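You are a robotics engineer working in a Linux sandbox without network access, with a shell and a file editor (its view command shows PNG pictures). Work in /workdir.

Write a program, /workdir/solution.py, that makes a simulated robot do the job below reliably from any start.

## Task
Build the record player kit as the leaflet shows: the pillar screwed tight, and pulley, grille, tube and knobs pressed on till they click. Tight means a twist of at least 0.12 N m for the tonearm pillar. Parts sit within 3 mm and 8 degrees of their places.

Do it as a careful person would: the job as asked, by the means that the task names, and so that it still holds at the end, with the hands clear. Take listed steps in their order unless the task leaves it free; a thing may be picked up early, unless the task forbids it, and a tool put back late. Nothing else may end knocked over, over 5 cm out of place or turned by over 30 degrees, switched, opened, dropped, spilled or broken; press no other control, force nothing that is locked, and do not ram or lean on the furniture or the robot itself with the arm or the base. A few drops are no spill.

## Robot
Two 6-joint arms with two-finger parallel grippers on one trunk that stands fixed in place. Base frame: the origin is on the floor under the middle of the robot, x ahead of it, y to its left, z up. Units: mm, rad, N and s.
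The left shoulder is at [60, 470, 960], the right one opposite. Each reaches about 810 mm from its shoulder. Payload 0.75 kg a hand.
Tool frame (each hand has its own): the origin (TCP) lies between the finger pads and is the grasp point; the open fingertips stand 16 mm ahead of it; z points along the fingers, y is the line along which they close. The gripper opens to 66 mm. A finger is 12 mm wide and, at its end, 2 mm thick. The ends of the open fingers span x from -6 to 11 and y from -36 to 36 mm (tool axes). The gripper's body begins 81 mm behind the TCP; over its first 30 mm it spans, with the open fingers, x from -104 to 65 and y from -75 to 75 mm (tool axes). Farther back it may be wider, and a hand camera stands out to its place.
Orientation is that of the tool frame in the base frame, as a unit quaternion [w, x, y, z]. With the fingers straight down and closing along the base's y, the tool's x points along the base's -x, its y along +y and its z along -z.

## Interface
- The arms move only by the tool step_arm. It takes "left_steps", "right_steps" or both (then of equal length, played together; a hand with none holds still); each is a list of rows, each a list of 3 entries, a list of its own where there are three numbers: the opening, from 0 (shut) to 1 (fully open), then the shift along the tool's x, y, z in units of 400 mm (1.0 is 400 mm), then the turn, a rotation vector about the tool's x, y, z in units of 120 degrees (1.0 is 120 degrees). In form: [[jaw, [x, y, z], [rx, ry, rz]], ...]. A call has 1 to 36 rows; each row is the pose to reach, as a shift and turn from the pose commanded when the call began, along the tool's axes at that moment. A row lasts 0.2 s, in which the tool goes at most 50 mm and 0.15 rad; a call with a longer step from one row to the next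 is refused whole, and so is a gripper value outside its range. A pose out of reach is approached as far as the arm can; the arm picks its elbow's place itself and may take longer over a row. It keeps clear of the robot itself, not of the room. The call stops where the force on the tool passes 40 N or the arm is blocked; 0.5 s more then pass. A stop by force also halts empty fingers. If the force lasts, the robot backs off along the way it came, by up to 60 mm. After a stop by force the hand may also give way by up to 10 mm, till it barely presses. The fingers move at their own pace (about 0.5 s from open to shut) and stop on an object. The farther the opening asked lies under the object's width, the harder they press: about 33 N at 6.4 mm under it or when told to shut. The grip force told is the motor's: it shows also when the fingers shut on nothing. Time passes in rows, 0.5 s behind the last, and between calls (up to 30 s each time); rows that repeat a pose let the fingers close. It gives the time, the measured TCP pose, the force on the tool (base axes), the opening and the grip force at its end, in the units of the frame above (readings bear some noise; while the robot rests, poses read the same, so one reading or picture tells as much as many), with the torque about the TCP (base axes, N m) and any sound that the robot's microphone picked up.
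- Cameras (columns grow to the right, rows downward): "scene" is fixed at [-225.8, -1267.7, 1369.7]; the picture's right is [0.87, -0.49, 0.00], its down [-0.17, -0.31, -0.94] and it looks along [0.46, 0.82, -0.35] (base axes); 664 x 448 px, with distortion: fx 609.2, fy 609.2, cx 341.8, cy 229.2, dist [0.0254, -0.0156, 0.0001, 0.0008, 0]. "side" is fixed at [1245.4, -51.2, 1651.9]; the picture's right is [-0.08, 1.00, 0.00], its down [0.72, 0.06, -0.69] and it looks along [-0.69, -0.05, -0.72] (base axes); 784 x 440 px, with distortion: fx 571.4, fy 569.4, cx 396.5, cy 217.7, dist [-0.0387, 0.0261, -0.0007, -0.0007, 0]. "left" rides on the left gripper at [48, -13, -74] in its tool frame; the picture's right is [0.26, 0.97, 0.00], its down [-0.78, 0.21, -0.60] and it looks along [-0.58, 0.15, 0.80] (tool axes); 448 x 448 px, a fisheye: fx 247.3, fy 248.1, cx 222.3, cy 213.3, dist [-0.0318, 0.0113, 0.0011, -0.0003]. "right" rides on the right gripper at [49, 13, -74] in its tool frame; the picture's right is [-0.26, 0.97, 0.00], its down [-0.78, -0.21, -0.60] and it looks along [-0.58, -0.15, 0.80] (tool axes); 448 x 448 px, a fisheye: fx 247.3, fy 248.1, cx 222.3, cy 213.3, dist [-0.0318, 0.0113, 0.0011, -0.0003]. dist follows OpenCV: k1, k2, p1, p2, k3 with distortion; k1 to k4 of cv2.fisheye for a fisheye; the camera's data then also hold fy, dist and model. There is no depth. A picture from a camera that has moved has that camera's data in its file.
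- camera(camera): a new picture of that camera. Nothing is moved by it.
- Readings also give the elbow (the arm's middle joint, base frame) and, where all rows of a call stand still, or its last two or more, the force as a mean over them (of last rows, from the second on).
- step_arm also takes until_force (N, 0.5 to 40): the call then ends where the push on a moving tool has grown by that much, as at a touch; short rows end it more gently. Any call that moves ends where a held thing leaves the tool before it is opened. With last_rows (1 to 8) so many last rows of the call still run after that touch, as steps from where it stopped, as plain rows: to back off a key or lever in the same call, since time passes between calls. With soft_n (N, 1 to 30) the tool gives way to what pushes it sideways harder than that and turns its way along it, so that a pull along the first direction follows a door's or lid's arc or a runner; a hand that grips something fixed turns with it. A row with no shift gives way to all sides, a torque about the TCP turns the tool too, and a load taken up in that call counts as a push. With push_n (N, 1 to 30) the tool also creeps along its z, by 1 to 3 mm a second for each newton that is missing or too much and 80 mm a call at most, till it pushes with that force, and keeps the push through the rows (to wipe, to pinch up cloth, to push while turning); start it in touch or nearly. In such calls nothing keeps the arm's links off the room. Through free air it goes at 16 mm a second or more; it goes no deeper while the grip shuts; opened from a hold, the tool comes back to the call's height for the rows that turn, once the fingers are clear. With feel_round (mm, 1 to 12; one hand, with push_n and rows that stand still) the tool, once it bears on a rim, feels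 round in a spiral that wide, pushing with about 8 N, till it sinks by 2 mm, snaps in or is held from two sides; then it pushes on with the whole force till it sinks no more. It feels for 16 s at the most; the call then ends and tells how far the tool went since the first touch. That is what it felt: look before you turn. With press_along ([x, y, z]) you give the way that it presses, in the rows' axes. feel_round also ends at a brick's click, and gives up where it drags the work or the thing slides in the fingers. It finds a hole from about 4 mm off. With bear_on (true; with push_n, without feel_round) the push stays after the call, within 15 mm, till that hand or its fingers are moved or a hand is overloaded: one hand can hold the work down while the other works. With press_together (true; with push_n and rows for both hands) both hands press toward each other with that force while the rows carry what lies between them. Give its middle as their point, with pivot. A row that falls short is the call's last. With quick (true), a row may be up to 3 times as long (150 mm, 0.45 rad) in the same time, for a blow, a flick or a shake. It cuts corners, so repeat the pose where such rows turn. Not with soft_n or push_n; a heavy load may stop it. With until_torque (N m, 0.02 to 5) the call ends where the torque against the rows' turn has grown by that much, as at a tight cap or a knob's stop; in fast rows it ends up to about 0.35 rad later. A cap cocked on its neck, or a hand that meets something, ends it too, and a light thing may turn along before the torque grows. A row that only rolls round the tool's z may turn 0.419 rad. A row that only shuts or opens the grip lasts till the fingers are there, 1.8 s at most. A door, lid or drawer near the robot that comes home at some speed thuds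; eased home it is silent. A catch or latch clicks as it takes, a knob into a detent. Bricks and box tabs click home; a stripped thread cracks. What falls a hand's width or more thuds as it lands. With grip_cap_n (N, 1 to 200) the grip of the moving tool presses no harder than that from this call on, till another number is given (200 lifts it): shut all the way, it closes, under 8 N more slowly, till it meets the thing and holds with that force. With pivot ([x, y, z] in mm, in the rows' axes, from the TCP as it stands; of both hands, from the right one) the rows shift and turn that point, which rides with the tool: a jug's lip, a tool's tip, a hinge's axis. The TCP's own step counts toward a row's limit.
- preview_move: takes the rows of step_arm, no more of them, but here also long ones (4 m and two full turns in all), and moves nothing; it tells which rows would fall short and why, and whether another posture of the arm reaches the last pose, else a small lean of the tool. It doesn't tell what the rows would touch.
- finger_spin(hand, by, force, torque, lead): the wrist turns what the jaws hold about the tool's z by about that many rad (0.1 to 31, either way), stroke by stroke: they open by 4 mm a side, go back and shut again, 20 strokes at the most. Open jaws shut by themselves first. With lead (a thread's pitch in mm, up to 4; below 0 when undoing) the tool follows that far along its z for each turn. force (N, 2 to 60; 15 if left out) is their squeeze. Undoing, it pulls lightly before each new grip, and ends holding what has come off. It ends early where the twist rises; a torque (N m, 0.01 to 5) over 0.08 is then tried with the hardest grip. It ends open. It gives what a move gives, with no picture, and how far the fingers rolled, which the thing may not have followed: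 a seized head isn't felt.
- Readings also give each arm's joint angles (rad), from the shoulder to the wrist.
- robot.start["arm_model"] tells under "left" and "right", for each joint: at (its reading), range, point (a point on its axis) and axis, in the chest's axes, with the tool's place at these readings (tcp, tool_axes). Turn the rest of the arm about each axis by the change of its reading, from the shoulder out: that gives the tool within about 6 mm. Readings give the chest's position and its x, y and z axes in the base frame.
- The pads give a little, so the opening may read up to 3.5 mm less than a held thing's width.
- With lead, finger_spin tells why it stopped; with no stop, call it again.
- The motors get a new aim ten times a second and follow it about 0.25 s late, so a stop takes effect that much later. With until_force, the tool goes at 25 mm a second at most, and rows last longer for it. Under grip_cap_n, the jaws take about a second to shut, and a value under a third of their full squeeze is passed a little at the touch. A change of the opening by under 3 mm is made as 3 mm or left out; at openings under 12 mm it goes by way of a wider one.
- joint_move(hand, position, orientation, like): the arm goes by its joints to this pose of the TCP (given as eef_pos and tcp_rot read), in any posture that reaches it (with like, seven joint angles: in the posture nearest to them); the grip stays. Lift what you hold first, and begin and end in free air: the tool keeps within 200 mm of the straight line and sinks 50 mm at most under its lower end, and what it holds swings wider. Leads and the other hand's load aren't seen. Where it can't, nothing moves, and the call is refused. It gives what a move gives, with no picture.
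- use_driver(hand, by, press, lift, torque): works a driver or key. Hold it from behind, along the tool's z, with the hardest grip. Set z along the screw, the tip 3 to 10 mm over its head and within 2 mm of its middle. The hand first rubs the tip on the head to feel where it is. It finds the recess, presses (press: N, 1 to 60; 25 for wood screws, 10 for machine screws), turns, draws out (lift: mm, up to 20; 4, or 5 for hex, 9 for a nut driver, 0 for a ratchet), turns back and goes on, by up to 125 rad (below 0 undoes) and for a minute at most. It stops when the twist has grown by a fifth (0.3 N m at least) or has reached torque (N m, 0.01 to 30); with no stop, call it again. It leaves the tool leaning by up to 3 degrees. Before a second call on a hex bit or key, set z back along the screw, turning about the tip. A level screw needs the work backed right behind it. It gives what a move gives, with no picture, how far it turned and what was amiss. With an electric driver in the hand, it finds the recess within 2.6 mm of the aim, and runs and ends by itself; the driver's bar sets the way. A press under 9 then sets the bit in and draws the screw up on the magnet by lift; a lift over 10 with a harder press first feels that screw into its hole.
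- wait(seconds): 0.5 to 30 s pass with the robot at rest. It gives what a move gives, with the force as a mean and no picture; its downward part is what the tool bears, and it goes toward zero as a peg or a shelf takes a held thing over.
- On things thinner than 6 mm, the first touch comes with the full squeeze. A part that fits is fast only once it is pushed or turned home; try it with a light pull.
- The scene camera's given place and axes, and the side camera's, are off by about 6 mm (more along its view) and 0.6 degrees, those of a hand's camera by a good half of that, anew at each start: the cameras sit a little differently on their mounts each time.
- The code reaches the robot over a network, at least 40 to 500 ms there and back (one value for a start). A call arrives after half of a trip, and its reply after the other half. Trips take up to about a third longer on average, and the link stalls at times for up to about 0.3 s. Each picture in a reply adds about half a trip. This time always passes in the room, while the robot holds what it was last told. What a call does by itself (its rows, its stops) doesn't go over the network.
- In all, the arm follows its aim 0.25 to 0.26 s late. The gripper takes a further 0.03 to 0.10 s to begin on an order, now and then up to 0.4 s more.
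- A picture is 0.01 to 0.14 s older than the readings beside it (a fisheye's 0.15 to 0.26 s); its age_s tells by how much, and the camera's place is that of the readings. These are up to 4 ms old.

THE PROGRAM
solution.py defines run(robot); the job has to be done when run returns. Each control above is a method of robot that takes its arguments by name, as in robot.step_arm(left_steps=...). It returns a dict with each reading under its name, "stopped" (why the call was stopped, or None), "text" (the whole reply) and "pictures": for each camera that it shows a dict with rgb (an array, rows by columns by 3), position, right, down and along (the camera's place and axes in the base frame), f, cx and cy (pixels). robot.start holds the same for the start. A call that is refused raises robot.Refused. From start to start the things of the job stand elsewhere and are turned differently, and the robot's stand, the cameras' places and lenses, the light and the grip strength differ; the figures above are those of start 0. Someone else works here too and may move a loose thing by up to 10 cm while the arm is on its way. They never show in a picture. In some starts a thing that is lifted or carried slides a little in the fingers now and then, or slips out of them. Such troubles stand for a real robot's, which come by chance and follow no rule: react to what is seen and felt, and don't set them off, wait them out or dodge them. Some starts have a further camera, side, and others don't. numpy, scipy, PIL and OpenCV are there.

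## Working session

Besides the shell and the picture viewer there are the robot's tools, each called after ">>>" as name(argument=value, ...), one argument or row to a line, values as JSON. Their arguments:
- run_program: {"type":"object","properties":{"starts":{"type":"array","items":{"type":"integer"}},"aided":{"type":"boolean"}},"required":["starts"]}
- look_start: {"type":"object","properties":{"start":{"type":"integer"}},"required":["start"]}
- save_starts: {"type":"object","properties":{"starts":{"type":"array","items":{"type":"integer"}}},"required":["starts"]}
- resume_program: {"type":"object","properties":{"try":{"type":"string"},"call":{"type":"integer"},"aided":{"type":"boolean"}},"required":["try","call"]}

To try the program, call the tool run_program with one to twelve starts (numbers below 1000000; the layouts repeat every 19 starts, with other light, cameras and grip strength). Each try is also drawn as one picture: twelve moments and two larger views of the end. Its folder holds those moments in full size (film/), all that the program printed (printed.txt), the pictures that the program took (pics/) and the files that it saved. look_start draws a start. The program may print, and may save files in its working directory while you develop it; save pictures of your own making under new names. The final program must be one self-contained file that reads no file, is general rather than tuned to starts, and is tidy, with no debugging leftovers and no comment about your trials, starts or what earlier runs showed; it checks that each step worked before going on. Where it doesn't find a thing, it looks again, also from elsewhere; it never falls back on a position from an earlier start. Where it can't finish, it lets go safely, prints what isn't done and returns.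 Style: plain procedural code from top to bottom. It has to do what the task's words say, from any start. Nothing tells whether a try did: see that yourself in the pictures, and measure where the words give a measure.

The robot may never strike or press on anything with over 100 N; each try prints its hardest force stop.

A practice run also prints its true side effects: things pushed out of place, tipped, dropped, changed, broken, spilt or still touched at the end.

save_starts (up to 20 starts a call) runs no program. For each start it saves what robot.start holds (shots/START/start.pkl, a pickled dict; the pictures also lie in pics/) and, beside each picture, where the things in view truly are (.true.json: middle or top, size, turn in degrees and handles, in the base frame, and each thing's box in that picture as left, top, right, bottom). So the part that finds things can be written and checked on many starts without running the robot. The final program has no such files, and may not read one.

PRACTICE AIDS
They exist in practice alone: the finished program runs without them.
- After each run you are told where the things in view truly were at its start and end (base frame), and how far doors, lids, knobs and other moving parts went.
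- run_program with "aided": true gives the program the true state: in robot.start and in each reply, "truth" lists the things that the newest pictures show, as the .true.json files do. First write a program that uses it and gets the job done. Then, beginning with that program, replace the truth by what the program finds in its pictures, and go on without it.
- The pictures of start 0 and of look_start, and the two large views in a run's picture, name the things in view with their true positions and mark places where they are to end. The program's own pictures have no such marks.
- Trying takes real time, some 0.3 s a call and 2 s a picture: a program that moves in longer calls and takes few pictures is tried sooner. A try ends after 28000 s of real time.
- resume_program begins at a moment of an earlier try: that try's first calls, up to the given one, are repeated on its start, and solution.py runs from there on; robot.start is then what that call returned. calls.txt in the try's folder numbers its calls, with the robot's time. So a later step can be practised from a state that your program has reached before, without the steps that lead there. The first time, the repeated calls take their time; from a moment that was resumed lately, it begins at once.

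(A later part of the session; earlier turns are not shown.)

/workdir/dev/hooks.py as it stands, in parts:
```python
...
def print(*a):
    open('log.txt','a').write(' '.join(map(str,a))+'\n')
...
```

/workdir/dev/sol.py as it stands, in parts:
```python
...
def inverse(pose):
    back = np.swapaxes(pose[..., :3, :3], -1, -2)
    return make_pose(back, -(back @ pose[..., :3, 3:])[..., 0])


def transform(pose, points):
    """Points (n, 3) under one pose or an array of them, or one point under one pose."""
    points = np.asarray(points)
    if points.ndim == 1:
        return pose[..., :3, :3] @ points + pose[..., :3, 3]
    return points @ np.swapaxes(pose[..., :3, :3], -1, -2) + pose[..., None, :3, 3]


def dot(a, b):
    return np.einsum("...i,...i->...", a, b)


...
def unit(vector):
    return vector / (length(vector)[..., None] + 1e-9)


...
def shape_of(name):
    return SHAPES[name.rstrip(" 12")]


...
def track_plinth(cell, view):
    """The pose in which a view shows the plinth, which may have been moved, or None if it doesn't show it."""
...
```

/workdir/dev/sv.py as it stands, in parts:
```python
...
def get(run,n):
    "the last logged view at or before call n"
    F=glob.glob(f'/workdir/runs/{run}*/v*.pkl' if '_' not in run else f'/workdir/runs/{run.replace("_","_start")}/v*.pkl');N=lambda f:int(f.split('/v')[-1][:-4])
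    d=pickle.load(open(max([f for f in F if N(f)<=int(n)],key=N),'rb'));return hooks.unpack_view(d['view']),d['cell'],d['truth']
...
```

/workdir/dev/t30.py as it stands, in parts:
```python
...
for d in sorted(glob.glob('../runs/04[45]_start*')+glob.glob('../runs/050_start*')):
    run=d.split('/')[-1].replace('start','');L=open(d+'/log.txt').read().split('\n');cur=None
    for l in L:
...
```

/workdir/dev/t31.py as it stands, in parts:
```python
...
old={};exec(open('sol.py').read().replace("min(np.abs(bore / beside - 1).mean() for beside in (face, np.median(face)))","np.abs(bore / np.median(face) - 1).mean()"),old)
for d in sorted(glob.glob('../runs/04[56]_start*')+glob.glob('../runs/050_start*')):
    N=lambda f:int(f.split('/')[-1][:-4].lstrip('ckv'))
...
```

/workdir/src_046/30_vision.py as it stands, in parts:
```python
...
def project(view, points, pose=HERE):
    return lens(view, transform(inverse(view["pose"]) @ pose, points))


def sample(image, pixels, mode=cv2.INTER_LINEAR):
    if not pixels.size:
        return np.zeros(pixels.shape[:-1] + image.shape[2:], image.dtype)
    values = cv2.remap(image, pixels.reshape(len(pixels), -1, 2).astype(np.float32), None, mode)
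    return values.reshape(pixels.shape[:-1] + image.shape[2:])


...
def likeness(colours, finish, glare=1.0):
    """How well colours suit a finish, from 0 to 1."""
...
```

View /workdir/v/a.png

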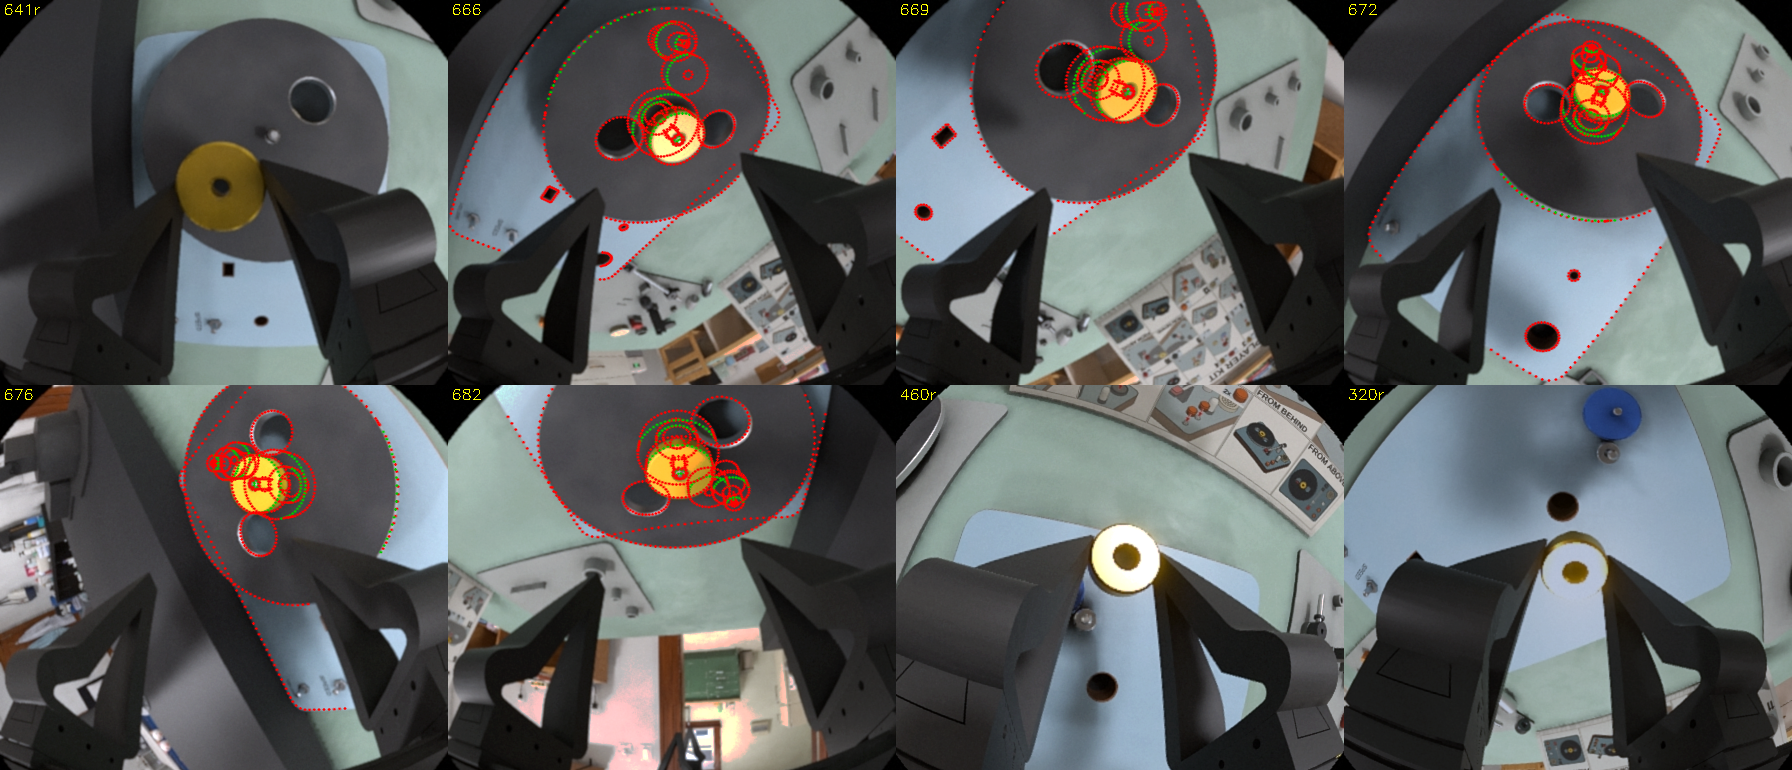

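```bash
cd /workdir/dev; grep -n "^LOOKS" -B6 -A18 ../src/*.py | cut -d- -f3- | cut -c1-170; grep -n "def agreement" -A48 ../src/30_vision.py | cut -d- -f2- | cut -c1-170; cat > t32.py <<'E'
from dv import *
import hooks,re
from sv import get
name=sys.argv[1]
for d in sorted(glob.glob('../runs/045_start*')+glob.glob('../runs/050_start*')):
    run=d.split('/')[-1].replace('start','')
    for l in open(d+'/log.txt'):
        m=re.match(r'  #(\d+) inspect %s (\S+)'%name,l)
        if m:
            C=[]
            for k in (0,3,6):
                v,c,T=get(run,int(m[1])-k)
                if name not in c['poses']: continue
                import sol;sol.track_plinth(c,v);sk=shape_of(name)['skin'];sk=sk[sk['finish']==shape_of(name)['solids'][0]['finish']];P=c['poses'][name]
                eye=transform(inverse(P),v['pose'][:3,3]);sk=sk[dot(unit(eye-sk['point']),sk['out'])>.3];px=project(v,transform(P,sk['point']))
                C.append(sample(v['rgb'],px)[sample(v['free'],px)>0])
            C=np.vstack(C).astype(np.float32);h=cv2.cvtColor(C[None],cv2.COLOR_RGB2HSV)[0]
            print(run,m[2],'like %.2f'%likeness(C,sk['finish'][0]).mean(),'h',np.percentile(h[:,0],[15,50,85]).round(),'s',np.percentile(h[:,1],[15,50,85]).round(2),'v',np.percentile(h[:,2],[15,50,85]).round(2));break
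E
sed -i 's/^name=sys/np.set_printoptions(precision=2);name=sys/' t32.py; OMP_NUM_THREADS=1 python3 t32.py adapter; OMP_NUM_THREADS=1 python3 t32.py pillar
```

```text
# ---------------------------------------------------------------- shapes

SKY, PAPER, GREY, METAL, STEEL, DARK, CREAM, RED, ORANGE, BRASS, YELLOW, BLUE, GLASS = range(13)
../src/20_shapes.py:6:LOOKS = np.array([    # by finish: hue and its spread (degrees), ranges of saturation and brightness, credit for white glare
    [208, 15, 0.05, 0.34, 0.42, 2.0, 0.85],
    [0, 45, -0.01, 0.3, 0.2, 2.0, 1.0],
    [0, 0, -0.03, 0.03, 0.2, 0.65, 0.6],
    [170, 40, -0.06, 0.12, 0.2, 2.0, 1.0],
    [210, 60, -0.05, 0.17, 0.0, 0.46, 0.8],
    [230, 30, -0.03, 0.15, 0.0, 0.37, 0.15],
    [42, 12, 0.04, 0.38, 0.28, 2.0, 0.8],
    [3, 8, 0.33, 1.0, 0.22, 2.0, 0.3],
    [25, 6, 0.4, 1.0, 0.3, 2.0, 0.3],
    [44, 9, 0.45, 1.0, 0.2, 2.0, 0.4],
    [54, 10, 0.3, 1.0, 0.45, 2.0, 0.4],
    [221, 8, 0.38, 1.0, 0.22, 2.0, 0.3]], np.float32)
SOLID = np.dtype([("frame", float, (4, 4)), ("half", float, 3), ("corner", float), ("finish", int)])
EDGE = np.dtype([("point", float, 3), ("along", float, 3), ("out", float, 3), ("face", float, 3),
                 ("other face", float, 3), ("sharp", bool), ("finish", int), ("bevel", float)])
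SKIN = np.dtype([("point", float, 3), ("out", float, 3), ("finish", int)])
HERE, NO_SOLIDS = np.eye(4), np.zeros(0, SOLID)

169:def agreement(views, shape, pose, blockers=NO_SOLIDS):
    """How well the views bear out a shape at a pose by its edges and colours, from 0 to 1."""
    found, sought, alike, tried = 0.0, 5.0, 0.0, 1.0
    for view in views:
        _, worth, offsets, strength = edge_clues(view, shape, pose, blockers, 2)
        found += worth @ (strength * np.exp(-0.5 * offsets ** 2)).max(1)
        sought += worth.sum()
        skin, _, pixels, _ = in_sight(view, shape, "skin", pose, blockers)
        alike += likeness(sample(view["rgb"], pixels), skin["finish"]).sum()
        tried += len(skin)
    return found / sought * alike / tried


def floor_maps(view, centre, count, grain, finishes):
    """A view laid onto a level grid: its edges in eight directions and its likeness to some finishes.
    Each map is zero where the view tells nothing."""
    steps = np.arange(-2 * count, 2 * count + 1) * grain / 2
    pixels = project(view, centre + np.stack(np.broadcast_arrays(steps[:, None], steps, 0), -1))
    colours = cv2.GaussianBlur(sample(view["rgb"], pixels), (3, 3), 0.6)
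    by_x, by_y = np.gradient(colours, axis=(0, 1))
    cosine, sine = dot(by_x, by_x) - dot(by_y, by_y), 2 * dot(by_x, by_y)
    size = np.hypot(cosine, sine) + 0.04 ** 2
    maps = [cv2.dilate(np.maximum(cosine * c + sine * s, 0) ** 2 / size ** 2, np.ones((3, 3)))[::2, ::2] - 0.25
            for c, s, _ in level(np.arange(8) * np.pi / 4).tolist()]
    maps += [likeness(colours[::2, ::2], finish) - 0.6 for finish in finishes]
    return np.array(maps, np.float32) * sample(view["free"], pixels[::2, ::2], cv2.INTER_NEAREST)


def search(views, shape, poses, span, grain, count):
    """Slide a shape in each of these poses over the views, up to span sideways. Gives the best few poses."""
    centre = transform(poses, shape["hull"].mean(0)).mean(0)
    slide = int(span / grain)
    extent = slide + int(1.6 * length(shape["hull"] - shape["hull"].mean(0)).max() / grain) + 4
    finishes = np.unique(shape["skin"]["finish"])
    scores = np.zeros((len(poses), 2 * slide + 1, 2 * slide + 1))
    for view in views:
        maps = floor_maps(view, centre, extent, grain, finishes)
        windows = np.lib.stride_tricks.sliding_window_view(maps, scores.shape[1:], (1, 2))
        eye = view["pose"][:3, 3]
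        eyes = transform(inverse(poses), eye)
        for table in (shape["edges"], shape["skin"]):
            which, index = np.nonzero(facing(table, eyes)[1])
            seen = ~hidden(opaque(shape["solids"]), eyes[which], table["point"][index])
            which, shown = which[seen], table[index[seen]]
            rays = dot(poses[which, :3, :3], shown["point"][:, None]) + poses[which, :3, 3] - eye
            spots = (eye - centre + rays * (centre[2] - eye[2]) / rays[:, 2:])[:, :2]
            cells = np.clip(np.round(spots / grain).astype(int) + extent - slide, 0, 2 * (extent - slide))
            if table.dtype == EDGE:
                across = np.cross(rays, dot(poses[which, :3, :3], shown["along"][:, None]))
045_7602 0.48 like 0.81 h [41. 46. 49.] s [0.54 0.68 0.79] v [0.46 0.77 0.9 ]
045_7604 0.43 like 0.73 h [41. 43. 46.] s [0.61 0.68 0.78] v [0.55 0.88 1.  ]
045_7606 0.51 like 0.84 h [44. 46. 51.] s [0.42 0.67 0.79] v [0.46 0.74 0.91]
045_7607 0.47 like 0.73 h [45. 52. 61.] s [0.21 0.61 0.8 ] v [0.43 0.74 0.9 ]
045_7609 0.43 like 0.72 h [46. 63. 75.] s [0.27 0.41 0.73] v [0.51 0.67 0.74]
045_7610 0.35 like 0.60 h [ 41.  45. 102.] s [0.01 0.63 0.75] v [0.41 0.69 0.79]
045_7611 0.47 like 0.77 h [42. 47. 49.] s [0.41 0.7  0.79] v [0.44 0.81 0.99]
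045_7613 0.33 like 0.60 h [39. 41. 45.] s [0.52 0.74 0.78] v [0.53 0.96 1.01]
045_7615 0.54 like 0.88 h [44. 46. 49.] s [0.43 0.69 0.8 ] v [0.46 0.82 0.88]
045_7618 0.35 like 0.65 h [42. 46. 58.] s [0.22 0.68 0.81] v [0.42 0.78 0.87]
050_11400 0.38 like 0.68 h [46. 59. 75.] s [0.12 0.43 0.73] v [0.44 0.69 0.74]
050_11403 0.46 like 0.77 h [43. 46. 50.] s [0.5  0.66 0.84] v [0.35 0.77 0.83]
050_11406 0.48 like 0.76 h [42. 46. 60.] s [0.48 0.74 0.81] v [0.38 0.74 0.9 ]
050_11407 0.56 like 0.93 h [44. 45. 51.] s [0.51 0.68 0.77] v [0.68 0.79 0.85]
050_11408 NOT like 0.25 h [35. 36. 45.] s [0.44 0.76 0.82] v [0.25 0.87 0.98]
050_11412 0.23 like 0.53 h [32. 43. 55.] s [0.58 0.65 0.81] v [0.38 0.89 1.06]
050_11414 0.60 like 0.91 h [45. 46. 47.] s [0.62 0.75 0.8 ] v [0.54 0.83 0.88]
050_11417 0.49 like 0.80 h [45. 48. 55.] s [0.25 0.66 0.77] v [0.47 0.74 0.89]
050_11418 0.44 like 0.73 h [45. 50. 61.] s [0.18 0.56 0.79] v [0.48 0.74 0.78]
045_7602 0.13 like 0.60 h [205. 210. 229.] s [0.04 0.08 0.26] v [0.38 0.52 0.77]
045_7604 0.15 like 0.62 h [ 60. 206. 255.] s [0.02 0.07 0.25] v [0.43 0.57 0.82]
045_7606 0.11 like 0.46 h [207. 210. 269.] s [0.04 0.23 0.27] v [0.4  0.48 0.58]
045_7607 0.13 like 0.45 h [206. 209. 233.] s [0.05 0.24 0.27] v [0.4  0.53 0.69]
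045_7609 0.15 like 0.60 h [199. 207. 223.] s [0.02 0.13 0.26] v [0.34 0.43 0.53]
045_7610 0.16 like 0.60 h [202. 207. 239.] s [0.02 0.19 0.24] v [0.42 0.54 0.68]
045_7611 0.16 like 0.53 h [206. 209. 248.] s [0.03 0.17 0.26] v [0.34 0.48 0.78]
045_7613 0.14 like 0.50 h [184. 207. 233.] s [0.03 0.2  0.27] v [0.4  0.51 0.61]
045_7615 0.13 like 0.51 h [197. 206. 255.] s [0.04 0.21 0.25] v [0.38 0.48 0.58]
045_7618 0.16 like 0.59 h [ 53. 208. 252.] s [0.03 0.1  0.25] v [0.39 0.48 0.58]
050_11400 0.10 like 0.52 h [200. 207. 223.] s [0.03 0.21 0.25] v [0.39 0.47 0.61]
050_11403 0.13 like 0.50 h [198. 205. 242.] s [0.02 0.21 0.26] v [0.39 0.49 0.59]
050_11406 0.17 like 0.69 h [206. 230. 300.] s [0.02 0.04 0.25] v [0.43 0.49 0.58]
050_11407 0.14 like 0.53 h [205. 207. 285.] s [0.02 0.14 0.26] v [0.36 0.49 0.68]
050_11408 0.17 like 0.68 h [195. 209. 254.] s [0.03 0.1  0.25] v [0.31 0.44 0.53]
050_11412 0.14 like 0.56 h [207. 211. 250.] s [0.05 0.2  0.24] v [0.36 0.48 0.71]
050_11414 0.15 like 0.56 h [206. 212. 259.] s [0.03 0.11 0.26] v [0.4  0.53 0.72]
050_11417 0.12 like 0.48 h [202. 208. 238.] s [0.03 0.22 0.26] v [0.39 0.51 0.57]
050_11418 0.14 like 0.54 h [206. 209. 294.] s [0.04 0.21 0.26] v [0.33 0.51 0.72]
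```

```bash
cd /workdir && ls && wc -l src/* && cat build.sh && grep -n "LOOKS" -A16 src/20_shapes.py | head -60
```

```text
__pycache__
build.sh
dev
ed.py
pics
rect.py
runs
shots
solution.py
src
src_039
src_043
src_044
src_045
src_046
start0
up.py
v
   315 src/10_arm.py
   139 src/20_shapes.py
   135 src/25_kit.py
   229 src/30_vision.py
    89 src/40_calibration.py
   255 src/45_finding.py
   196 src/50_moving.py
   221 src/60_planning.py
   483 src/70_handling.py
   216 src/90_run.py
  2278 total
#!/bin/bash
# usage: build.sh [dev tail files]
cd /workdir; cat src/*.py "$@" > solution.py; cat src/*.py > dev/sol.py; python3 -m py_compile solution.py
python3 dev/lint.py
6:LOOKS = np.array([    # by finish: hue and its spread (degrees), ranges of saturation and brightness, credit for white glare
7-    [208, 15, 0.05, 0.34, 0.42, 2.0, 0.85],
8-    [0, 45, -0.01, 0.3, 0.2, 2.0, 1.0],
9-    [0, 0, -0.03, 0.03, 0.2, 0.65, 0.6],
10-    [170, 40, -0.06, 0.12, 0.2, 2.0, 1.0],
11-    [210, 60, -0.05, 0.17, 0.0, 0.46, 0.8],
12-    [230, 30, -0.03, 0.15, 0.0, 0.37, 0.15],
13-    [42, 12, 0.04, 0.38, 0.28, 2.0, 0.8],
14-    [3, 8, 0.33, 1.0, 0.22, 2.0, 0.3],
15-    [25, 6, 0.4, 1.0, 0.3, 2.0, 0.3],
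16-    [44, 9, 0.45, 1.0, 0.2, 2.0, 0.4],
17-    [54, 10, 0.3, 1.0, 0.45, 2.0, 0.4],
18-    [221, 8, 0.38, 1.0, 0.22, 2.0, 0.3]], np.float32)
19-SOLID = np.dtype([("frame", float, (4, 4)), ("half", float, 3), ("corner", float), ("finish", int)])
20-EDGE = np.dtype([("point", float, 3), ("along", float, 3), ("out", float, 3), ("face", float, 3),
21-                 ("other face", float, 3), ("sharp", bool), ("finish", int), ("bevel", float)])
22-SKIN = np.dtype([("point", float, 3), ("out", float, 3), ("finish", int)])
```

```bash
cd /workdir && cat src/90_run.py
```

```text
# ---------------------------------------------------------------- the job

STEPS = ("survey", "plinth", *KIT)
EXPOSED = {"idler", "hub", "platter", "adapter", "rest", "tube", *SWINGING}    # parts that a knock may unseat
STUCK_AFTER = {"bush": 6, "pillar": 5}    # after so many tries these parts are left as they are, since they don't come out again
PATIENCE = 24                             # how many actions a step may take


def new_cell(robot):
    """All that the program knows."""
    cell = {
        "robot": robot, "dice": np.random.default_rng(0),
        "views": [], "sightings": [],    # of the survey
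        "poses": {"robot": HERE},        # of the things whose places are known
        "last seen": {},                 # places of the other parts
        "fitted": {},                    # poses of the parts on the plinth, in its frame
        "unchecked": set(),              # those of them that need a look
        "at work": None,                 # the part that was last put in or pressed
        "fast": Counter(),               # whether a part has clicked or is tight
        "amiss": {},                     # whether a part was left short of its place
        "failed": [],                    # tool poses that haven't served in the present step
        "done": set(), "searches": Counter(), "pressed": Counter(),
        **{hand: new_arm(robot, hand) for hand in HANDS}}
    note_readings(cell, robot.start)
    return cell


def seek(cell, name):
    """Look for a part round the place where it was last seen, farther afield each time. Whatever else has moved there is found anew."""
    poses, last = cell["poses"], cell["last seen"].get(name)
    cell["searches"][name] += 1
    if cell["searches"][name] == 1 and last is not None and KIT[name]["parent"] in cell["done"]:
        if name in cell["amiss"] or length((last - middle(name, seat_of(cell, name)))[:2]) < 30 + radius_of(name) / 2:
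            set_fitted(cell, name, inverse(poses["plinth"]) @ seat_of(cell, name))
            inspect(cell, name)
            if name in poses:
                return
    views, radius = [], 130 * cell["searches"][name] ** 2
    for hand in HANDS:
        places = np.array([place for place in reachable_field(cell, hand) if nearest_hand(cell, place) == hand
                           and (last is None or length((place - last)[:2]) < radius)])
        if len(places) > 5:
            views += look_over(cell, hand, places, 2 + len(places) // 35)
    for view in best_views(views, poses["plinth"][:3, 3], 130, 1):
        track_plinth(cell, view)
    for tray in TRAYS:
        showing = best_views(views, poses[tray][:3, 3], 120, 4)
        if showing:
            moved_tray = find_furniture(cell, tray, showing, poses[tray][:3, 3])
            if agreement(showing, SHAPES[tray], moved_tray) > 1.3 * agreement(showing, SHAPES[tray], poses[tray]):
                poses[tray] = moved_tray
    for other in KIT.keys() & poses.keys() - cell["fitted"].keys():
        showing = best_views(views, middle(other, poses[other]), radius_of(other), 3)
        if len(showing) == 3 and not still_there(cell, other, showing):
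            forget(cell, other)
    for other in SEARCH_ORDER:
        if other not in poses:
            spot(cell, other, views, LIKELY if cell["searches"][other] < 2 else EXPECTED)


def make_way(cell, name, stands, receivers):
    """Lay a part where the plinth won't pass. A hand that isn't among its receivers lays it where both hands reach it."""
    holds, widths, poor = holds_of(name)
    ahead = dict(cell, poses={**cell["poses"], "plinth 1": stands[len(stands) // 2], "plinth 2": stands[-1]})
    places, onward = {}, {}
    for hand in HANDS:
        places[hand] = free_place(ahead, (hand,), name) if hand in receivers else free_place(cell, HANDS, name)
        laying = [grasp_costs(cell, hand, name, pose, holds, widths)[1] for pose in staging_poses(name, places[hand])]
        onward[hand] = poor + np.min(laying, (0, 2), initial=3) + 10 * (hand not in receivers)
    plan = best_grasp(cell, name, holds, widths, onward)
    pick_up(cell, name, plan)
    put_aside(cell, plan["hand"], places[plan["hand"]])


def draw_plinth_near(cell):
    """Take the next action that brings the plinth into easy reach. It then covers all of the table that both
    hands reach, so the cartridge must first get to the side of a hand that can fit it."""
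    poses, fitters = cell["poses"], [hand for hand in HANDS if np.isfinite(crossing_cost(cell, hand))]
    stands, in_the_way = plan_way(cell)
    lost = [name for name in KIT if name not in poses and cell["searches"][name] < 2]
    if lost:
        seek(cell, lost[0])
    elif "cartridge" in poses and nearest_hand(cell, poses["cartridge"][:3, 3]) not in fitters:
        make_way(cell, "cartridge", stands, fitters)
    elif length((stands[-1] - stands[0])[:3, 3]) < 40 or cell["pressed"]["plinth"] > 4:
        cell["done"].add("plinth")
    elif in_the_way:
        make_way(cell, in_the_way[0], stands, fitters if in_the_way[0] == "cartridge" else HANDS)
    else:
        cell["pressed"]["plinth"] += 1
        slide_plinth(cell, stands)


def carry(cell, name):
    """Take a part to its seat, or to the next stop on the way there."""
    plan = plan_pick(cell, name)
    hand = plan["hand"]
    pick_up(cell, name, plan)
    pose, final = plan_put(cell, hand, plan["stops"])
    if not final:
        put_down(cell, hand, pose)
    elif name == "cartridge":
        hold_down(cell, hand, pose @ inverse(cell[hand]["held pose"]))
        put_in(cell, hand, pose)
        press(cell, name)
    else:
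        put_in(cell, hand, pose)


def drive_home(cell, name):
    """Get a part that stands in its seat the rest of the way in."""
    if name == "pillar":
        screw_tight(cell, name)
    elif name == "counterweight":
        nudge(cell, name, -(seat_error(cell, name)[1] + 1) * seat_of(cell, name)[:3, 2])
    else:
        press(cell, name)


def install(cell, name):
    """Take the next action toward a part's sitting home in its seat."""
    kit, pressed = KIT[name], cell["pressed"][name]
    aside, proud, lean = seat_error(cell, name) if name in cell["fitted"] else (np.inf,) * 3
    entered = aside < 6 and proud < kit["depth"] - 1.5 and lean < 0.3
    if kit["click"] or name == "pillar":
        home = cell["fast"][name] and entered and proud < 2.8
    else:
        home = np.hypot(aside, proud) < 2.8 and lean < 0.12 and proud < (1.3 if name == "bush" and pressed < 4 else 2.8 if pressed else 2)
    if name not in cell["poses"]:
        seek(cell, name)
    elif home and name == "cartridge" and length(swing_error(cell)) > 2.3 and pressed < 4:
        cell["pressed"][name] += 1
        cell["unchecked"] |= SWINGING
        nudge(cell, name, -swing_error(cell))
    elif home or entered and pressed >= STUCK_AFTER.get(name, np.inf):
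        cell["done"].add(name)
        if name not in cell["amiss"]:
            cell["failed"].clear()
        cell["amiss"][name] = not home
        if kit["round"]:
            set_fitted(cell, name, inverse(cell["poses"]["plinth"]) @ seat_of(cell, name) @ shift(0, 0, 0 if home else proud))
        if name == STEPS[-1]:
            cell["unchecked"] |= EXPOSED
    elif name == "pulley" and pressed > 2 * (proud > -0.5) and proud < 1.5 and lean < 0.3:    # it clicks only one way up
        set_fitted(cell, name, flipped(name, cell["fitted"][name]))
    else:
        cell["unchecked"] |= SWINGING if name in SWINGING else {name}
        if entered and pressed < STUCK_AFTER.get(name, 3):
            cell["pressed"][name] += 1
            drive_home(cell, name)
        else:
            carry(cell, name)


def empty_hands(cell):
    """Take both hands off the work, and lay aside what they still hold."""
    ease_off(cell)
    for hand in HANDS:
        arm = cell[hand]
        if arm["held"] and arm["width"] > 2.5:
            put_aside(cell, hand, free_place(cell, (hand,), arm["held"]))
        elif arm["held"]:
            let_go(cell, hand)


def build(cell):
    """Work through the steps, one action at a time. After a setback the work so far is checked and, if need be, done again."""
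    actions, shaken = Counter(), False
    while max(actions.values(), default=0) < PATIENCE:
        covered = {"idler", "hub"} if "platter" in cell["fitted"] else set()
        unchecked = [name for name in KIT if name in cell["fitted"] and name in cell["unchecked"] - covered]
        step = next((step for step in STEPS if step not in cell["done"]), None)
        if not step and not unchecked:
            return
        try:
            empty_hands(cell)
            if shaken and step != "survey":
                locate_plinth(cell, active_hand(cell, cell["poses"]["plinth"][:3, 3]))
                shaken = False
            elif unchecked:
                cell["done"].discard(unchecked[0])
                inspect(cell, unchecked[0])
            else:
                actions[step] += 1
                if step == "survey":
                    survey(cell)
                    cell["done"].add(step)
                elif step == "plinth":
                    draw_plinth_near(cell)
                else:
                    install(cell, step)
        except (Setback, cell["robot"].Refused) as trouble:
            print("Setback:", trouble)
            actions[step] += 1
            shaken = True
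            cell["failed"] += [cell[hand]["tool"] for hand in HANDS if not cell[hand]["parked"]]
            if any(cell[hand]["held"] and floor_at(cell, cell[hand]["tool"][:3, 3]) > TABLE + TRAY_HEIGHT for hand in HANDS):
                cell["unchecked"] |= EXPOSED


def run(robot):
    cell = new_cell(robot)
    try:
        for hand in HANDS:
            jump(cell, hand, park_joints(cell[hand]))
        build(cell)
        empty_hands(cell)
    except (Setback, robot.Refused) as trouble:
        print("Stopped:", trouble)
    for hand in HANDS:
        with contextlib.suppress(Setback, robot.Refused):
            park(cell, hand)
    left = [name for name in KIT if name not in cell["done"] or cell["amiss"][name]]
    print("Not done: " + ", ".join(left) if left else "The record player is built.")
```

```bash
cd /workdir && cat src/45_finding.py && sed -n 1,8p src/20_shapes.py
```

```text
# ---------------------------------------------------------------- finding things

SURE = 0.45                               # a score at which a search needs to go no further
CLEAR = 0.3                               # a score below which a find needs a closer look
LIKELY = 0.14                             # a score below which a part counts as not seen
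EXPECTED = 0.09                           # the same for a part at the place where it should be
FAINT = 0.04                              # a score below which a find isn't worth a closer look
PERCH = {"platter": 14, "tonearm": 8}     # how high these parts lie on their holders
KNOBS = ("knob 1", "knob 2")              # parts whose ends differ only by a bore
EVEN_ENDED = ("pulley", "idler", "adapter", "counterweight")    # parts whose two ends look the same
# Parts whose ends differ only in their pins: the distances from the body's middle to the flat end
# and to the middle of the ball-shaped end, and the radius of that ball.
PINS = {"hub": (28, 28, 4.0), "pillar": (33, 34, 2.5)}


def shape_of(name):
    return SHAPES[name.rstrip(" 12")]


def obstacles(cell, without=()):
    """The solids of all things whose poses are known."""
    return np.concatenate([NO_SOLIDS] + [placed(shape_of(name)["solids"], pose)
                                         for name, pose in cell["poses"].items() if name not in without])


def near(solids, place, distance):
    return solids[gaps(solids, place[None])[:, 0] < distance]


def middle(name, pose):
    hull = shape_of(name)["hull"]
    return transform(pose, (hull.min(0) + hull.max(0)) / 2)


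def radius_of(name):
    return length(shape_of(name)["hull"] - middle(name, HERE)).max()


def set_down(name, poses, place, floor):
    """These poses of a part, shifted so that it lies on a floor at a place."""
    lowest = transform(poses, shape_of(name)["hull"])[..., 2].min(-1)
    return make_pose(None, np.c_[(place - middle(name, poses))[:, :2], floor - lowest]) @ poses


def flipped(name, pose):
    """The pose of a part that is turned end for end about the middle of its body."""
    body = shape_of(name)["solids"]["frame"][0]
    return pose @ body @ FLIP @ inverse(body)


def floor_at(cell, places):
    """The height of the table, tray, plinth or platter under a place or an array of them."""
    floors = np.full(np.shape(places)[:-1], TABLE)
    for name in {*TRAYS, "plinth", "platter"} & cell["poses"].keys():
        body = placed(SHAPES[name]["solids"][:1], cell["poses"][name])
        height = body["frame"][0, 2, 3]
        over = gaps(body, np.reshape(places, (-1, 3)) * [1, 1, 0] + height * UP).reshape(floors.shape) < 0
        floors = np.maximum(floors, over * (height + body["half"][0, 2]))
    return floors


def over_table(cell, places, margin):
    """Which places lie within the table's ends."""
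    return np.abs(places[..., 1] - np.mean([cell["poses"][tray][1, 3] for tray in TRAYS])) < 600 - margin


def best_views(views, place, radius, count, blockers=NO_SOLIDS):
    """The views that show a place best, from different sides."""
    sights = np.array([view["pose"][:3, 3] for view in views]) - place
    worth = np.array([sample(view["free"], project(view, np.vstack([ring_round(place, radius), place]))).mean() ** 3 for view in views])
    worth *= np.minimum(unit(sights)[:, 2], 0.8) ** 2 / length(sights) / (1 + hidden(blockers, place + sights, place + 0 * sights))
    chosen = []
    while len(chosen) < count and worth.max() > 0.0004:
        chosen.append(worth.argmax())
        worth *= np.minimum(length(unit(sights) - unit(sights[chosen[-1]])) / 0.5, 1)
    return [views[index] for index in chosen]


def resting_poses(name, place, floor, tilts):
    """The ways in which a part may lie at a place with these tilts."""
    step = min(0.3, 7 / radius_of(name))
    poses = []
    for tilt in tilts:
        yaws = spaced(0, 2 * np.pi, step / max(np.sin(tilt), 0.01) if KIT[name]["round"] else step)
        poses += [turn("z", yaws) @ turn("y", tilt) @ turn("z", spin) for spin in KIT[name]["spins"][:None if tilt else 1]]
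    return set_down(name, np.concatenate(poses), place, floor)


def gliding(name, pose, tilt, height):
    """The information in a pose that is free to glide and swivel, and known so well in tilt and height."""
    lever = np.eye(6)
    lever[3:, :3] = np.cross(middle(name, HERE), np.eye(3))
    lever = np.kron(np.eye(2), pose[:3, :3]) @ lever
    return lever.T @ stiffness([tilt, tilt, 0.3], [8, 8, height]) @ lever


def likely_places(cell, name, views):
    """Where the views show the part's main finish and some edges, off the things that are known, and how strongly."""
    body = shape_of(name)["solids"][0]
    finish = body["finish"]
    known = [transform(pose, shape_of(other)["hull"][::2]) for other, pose in cell["poses"].items()
             if other != name and other in (*KIT, "leaflet")]
    field = FIELD + np.maximum(floor_at(cell, FIELD) - TABLE - TRAY_HEIGHT, 0)[..., None] * UP
    alike, busy, total = np.zeros((3,) + field.shape[:2], np.float32)
    for view in views:
        unknown = view["free"].copy()
        for hull in known:
            if transform(inverse(view["pose"]), hull)[:, 2].min() > 0:
                cv2.fillConvexPoly(unknown, cv2.convexHull(project(view, hull).astype(np.int32)), 0)
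        pixels, sight = project(view, field), view["pose"][:3, 3] - field
        weight = sample(cv2.erode(unknown, np.ones((5, 5))), pixels) * (150 * sight[..., 2] / dot(sight, sight)) ** 3
        contrast = cv2.morphologyEx(view["rgb"], cv2.MORPH_GRADIENT, np.ones((5, 5)))
        alike += weight * likeness(sample(view["rgb"], pixels), finish, 1 if finish in (METAL, CREAM) else 0)
        busy += weight * np.clip(sample(contrast, pixels).max(-1) / 0.15 - 0.4, 0, 1)
        total += weight
    heat = np.prod([cv2.GaussianBlur(layer / (total + 0.05), (0, 0), max(1.8, body["half"].max() / 10)) for layer in (alike, busy)], 0)
    beside_furniture = gaps(obstacles(cell, KIT), FIELD.reshape(-1, 3)).min(0).reshape(heat.shape) < 7
    heat *= over_table(cell, FIELD, 15) / (1 + beside_furniture)
    others = obstacles(cell, (name, *TRAYS, "plinth"))
    while heat.max() > 0.02:
        place = field.reshape(-1, 3)[heat.argmax()]
        taken = len(near(others, place, 2)) > 0
        if not taken:
            yield place, heat.max()
        heat[length(field - place) < (10 if taken else max(26, body["half"].max()))] = 0


def judge(cell, name, views, pose):
    """How well the views bear out a part at a pose. It must not float, run into other things, or borrow their outlines."""
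    shape, centre = shape_of(name), middle(name, pose)
    others, body = near(obstacles(cell, (name,)), centre, 150), shape["solids"][:1]
    core = transform(pose, 0.75 * shape["hull"][gaps(body, shape["hull"])[0] < 0.1] + 0.25 * body["frame"][0, :3, 3])
    room = np.minimum(gaps(others, core).min(0, initial=9), core[:, 2] + 2 - TABLE)
    lookalikes = others[(others["finish"] == PAPER) | (others["finish"] == GREY) & (others["half"][:, 0] < 50) & (pose[2, 2] < 0.97)]
    borrowed = np.mean([hidden(lookalikes, core + 50 * unit(core - view["pose"][:3, 3]), core) for view in views])
    floating = transform(pose, shape["hull"])[:, 2].min() - floor_at(cell, centre) - PERCH.get(name, 0)
    natural = abs(floating) < 2 and np.abs(np.arccos(np.clip(pose[2, 2], -1, 1)) - KIT[name]["tilts"]).min() < 0.06
    return (agreement(views, shape, pose, others) * np.clip(1 - 4 * np.mean(room < -1) - 0.8 * borrowed, 0, 1)
            * np.interp(floating + PERCH.get(name, 0) / 2, [-12, -7, 14, 28], [0, 1, 1, 0]) * (1 if natural else 0.85))


def still_there(cell, name, views):
    """Whether the views show a loose part about where it was."""
    pose, shape = cell["poses"][name], shape_of(name)
    others = near(obstacles(cell, (name,)), middle(name, pose), 150)
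    return agreement(views, shape, refine(views, shape, pose, stiffness(0.02, 1.5), others)[0], others) > EXPECTED


def best_of(cell, name, views, poses):
    return max(((judge(cell, name, views, pose), pose) for pose in poses), key=lambda found: found[0])


def bore_shown(views, pose, blockers):
    """How strongly the views speak for a bore in a knob's underside, or against it. A bore may look dark or bright."""
    points, proof = transform(pose, np.vstack([ring_round(0 * UP, 2), ring_round(0 * UP, 6.5)])), 0.0
    for view in views:
        eye, pixels = view["pose"][:3, 3], project(view, points)
        if sample(view["free"], pixels).mean() > 0.85 and not hidden(blockers, eye, points).any():
            bore, face = sample(view["rgb"], pixels)[:, 0].reshape(2, -1)
            contrast = min(np.abs(bore / beside - 1).mean() for beside in (face, np.median(face)))
            proof += max(unit(pose[:3, 3] - eye) @ pose[:3, 2] - 0.25, 0) * min(contrast - 0.1, 0.2)
    return proof


def long_pin_shown(name, views, pose, blockers):
    """How strongly the views speak for a part's upper pin being its longer one, or against it. Something
    must stand out from the background where only that pin reaches."""
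    (flat, ball, radius), body = PINS[name], placed(SHAPES[name]["solids"][:1], pose)
    frame, proof = body["frame"][0], 0.0
    for view in views:
        eye = view["pose"][:3, 3]
        sight = transform(inverse(frame), eye) - flat * UP
        across, sine = unit(np.cross(UP, sight)), length(unit(sight)[:2]) + 1e-9
        short, long = flat + (radius - 0.7) * abs(unit(sight)[2]) / sine, ball + radius / sine
        heights = np.add.outer([short - 1.2 / sine, (short + long) / 2, long + 1.2 / sine], [-0.4, 0, 0.4])
        points = heights[..., None, None] * UP + np.outer([-radius - 2, radius + 2, -0.4 * radius, 0, 0.4 * radius], across)
        pixels, near_side = project(view, points, frame), transform(frame, points.reshape(-1, 3) + radius * unit(sight))
        if sine > 0.5 and sample(view["free"], pixels).all() and not hidden(np.concatenate([blockers, body]), eye, near_side).any():
            beside, pin = np.split(sample(view["rgb"], pixels), [2], 2)
            background = np.concatenate([beside, beside.mean(2, keepdims=True)], 2)
            within, between, beyond = length(pin[:, :, :, None] - background[:, :, None]).min(-1).mean((1, 2))
            proof += min(150 * sine ** 2 / length(sight), 1) * np.clip((2 * between - within - beyond) / (max(within, between) + 0.05), -1, 1)
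    return proof


def right_way_round(name, views, pose, blockers):
    """The pose of a part or its reverse, if its bore or the tips of its pins speak for that.
    A part that stands on a pin is in its holder, which speaks for its being upright."""
    if name in KNOBS:
        return max(pose, flipped(name, pose), key=lambda way: bore_shown(views, way, blockers))
    if name not in PINS:
        return pose
    edges = SHAPES[name]["edges"]
    heights = edges["point"][:, 2]
    tips = dict(SHAPES[name], edges=edges[(heights < heights.min() + 3) | (heights > heights.max() - 3.5)])
    return max(pose, flipped(name, pose), key=lambda way: (
        np.log(agreement(views, tips, way, blockers) + 0.01) + 0.6 * long_pin_shown(name, views, way, blockers)
        + 0.25 * way[2, 2] + 2.5 * (way[2, 2] > 0.95)))


def find_at(cell, name, views, place):
    """The best pose of a part near a place, with its score. It may rest on the floor or lean on something."""
    shape, radius, kit = shape_of(name), radius_of(name), KIT[name]
    others, floor = near(obstacles(cell, (name,)), place, radius + 80), floor_at(cell, place)
    views = best_views(views, place, radius, 4, others)
    if not views:
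        return 0.0, None
    span, grain = (20, 2) if radius < 30 else (30, 2) if radius < 50 else (110, 3)
    guesses = search(views[:3], shape, resting_poses(name, place, floor + PERCH.get(name, 0), kit["tilts"]), span, grain, 3)
    poses = [refine(views, shape, guess, gliding(name, guess, 0.005, 0.1), others, (6, 4, 2, 1.5))[0] for guess in guesses]
    score, pose = best_of(cell, name, views, poses)
    guesses = [pose]
    if score < SURE:
        leaning = np.radians([22, 50, 76, 104, 130][:3 if name in EVEN_ENDED else 5] if kit["round"] else [-18, 18])
        place, span = (place, span) if span < 50 else (middle(name, pose), 40)
        guesses += [search(views[:3], shape, resting_poses(name, place, floor + rise, tilts), span, grain, 1)[0]
                    for rise, tilts in ((1, leaning), (1 if name in PERCH else 11, kit["tilts"]))]
    poses = [pose] + [refine(views, shape, guess, stiffness(0.3, 8), others, (6, 4, 3, 2, 1.5))[0] for guess in guesses]
    return best_of(cell, name, views, poses + [flipped(name, pose) for pose in poses if kit["round"] and name not in EVEN_ENDED])


def polish(cell, name, views, pose):
    """Jog a fit that may have caught on a shadow or a highlight. Gives the best score and pose."""
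    shape, centre = shape_of(name), shift(*middle(name, HERE))
    others = near(obstacles(cell, (name,)), middle(name, pose), 150)
    sizes = np.abs(shape["hull"] - centre[:3, 3]).max(0)
    spread = np.r_[np.minimum(7 / np.maximum(np.roll(sizes, 1), np.roll(sizes, 2)), 0.3), 2.5, 2.5, 2.5]
    score = judge(cell, name, views, pose)
    for _ in range(16):
        guess = pose @ centre @ from_twist(cell["dice"].normal(0, spread)) @ inverse(centre)
        score, pose = best_of(cell, name, views, [pose, refine(views, shape, guess, stiffness(0.3, 8), others, (6, 4, 3, 2, 1.5))[0]])
    return score, right_way_round(name, views, pose, others)


def candidates(cell, name, views):
    """Poses that a part may have anywhere in the views, with their scores, the best first."""
    found, enough = [], 0.0
    for place, heat in itertools.islice(likely_places(cell, name, views), 10):
        if heat < enough:
            break
        score, pose = find_at(cell, name, views, place)
        enough = max(enough, 1.8 * score * heat) if score < SURE else np.inf
        if score > FAINT:
            found.append((score, pose))
    return sorted(found, key=lambda one: -one[0])


def find_furniture(cell, name, views, place):
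    """The pose of a tray or of the leaflet, which stands level somewhere round a place."""
    shape = SHAPES[name]
    poses = shift(*place) @ turn("z", np.arange(-0.4, 0.41, 0.04))
    guess = search(best_views(views, np.array(place), 120, 6), shape, poses, 180, 6, 1)[0]
    return refine(views, shape, guess, stiffness([1e-4, 1e-4, 0.1], [10, 10, 0.01]), obstacles(cell, (name,)), (8, 5, 3, 2))[0]


# ---------------------------------------------------------------- shapes

SKY, PAPER, GREY, METAL, STEEL, DARK, CREAM, RED, ORANGE, BRASS, YELLOW, BLUE, GLASS = range(13)
LOOKS = np.array([    # by finish: hue and its spread (degrees), ranges of saturation and brightness, credit for white glare
    [208, 15, 0.05, 0.34, 0.42, 2.0, 0.85],
    [0, 45, -0.01, 0.3, 0.2, 2.0, 1.0],
```

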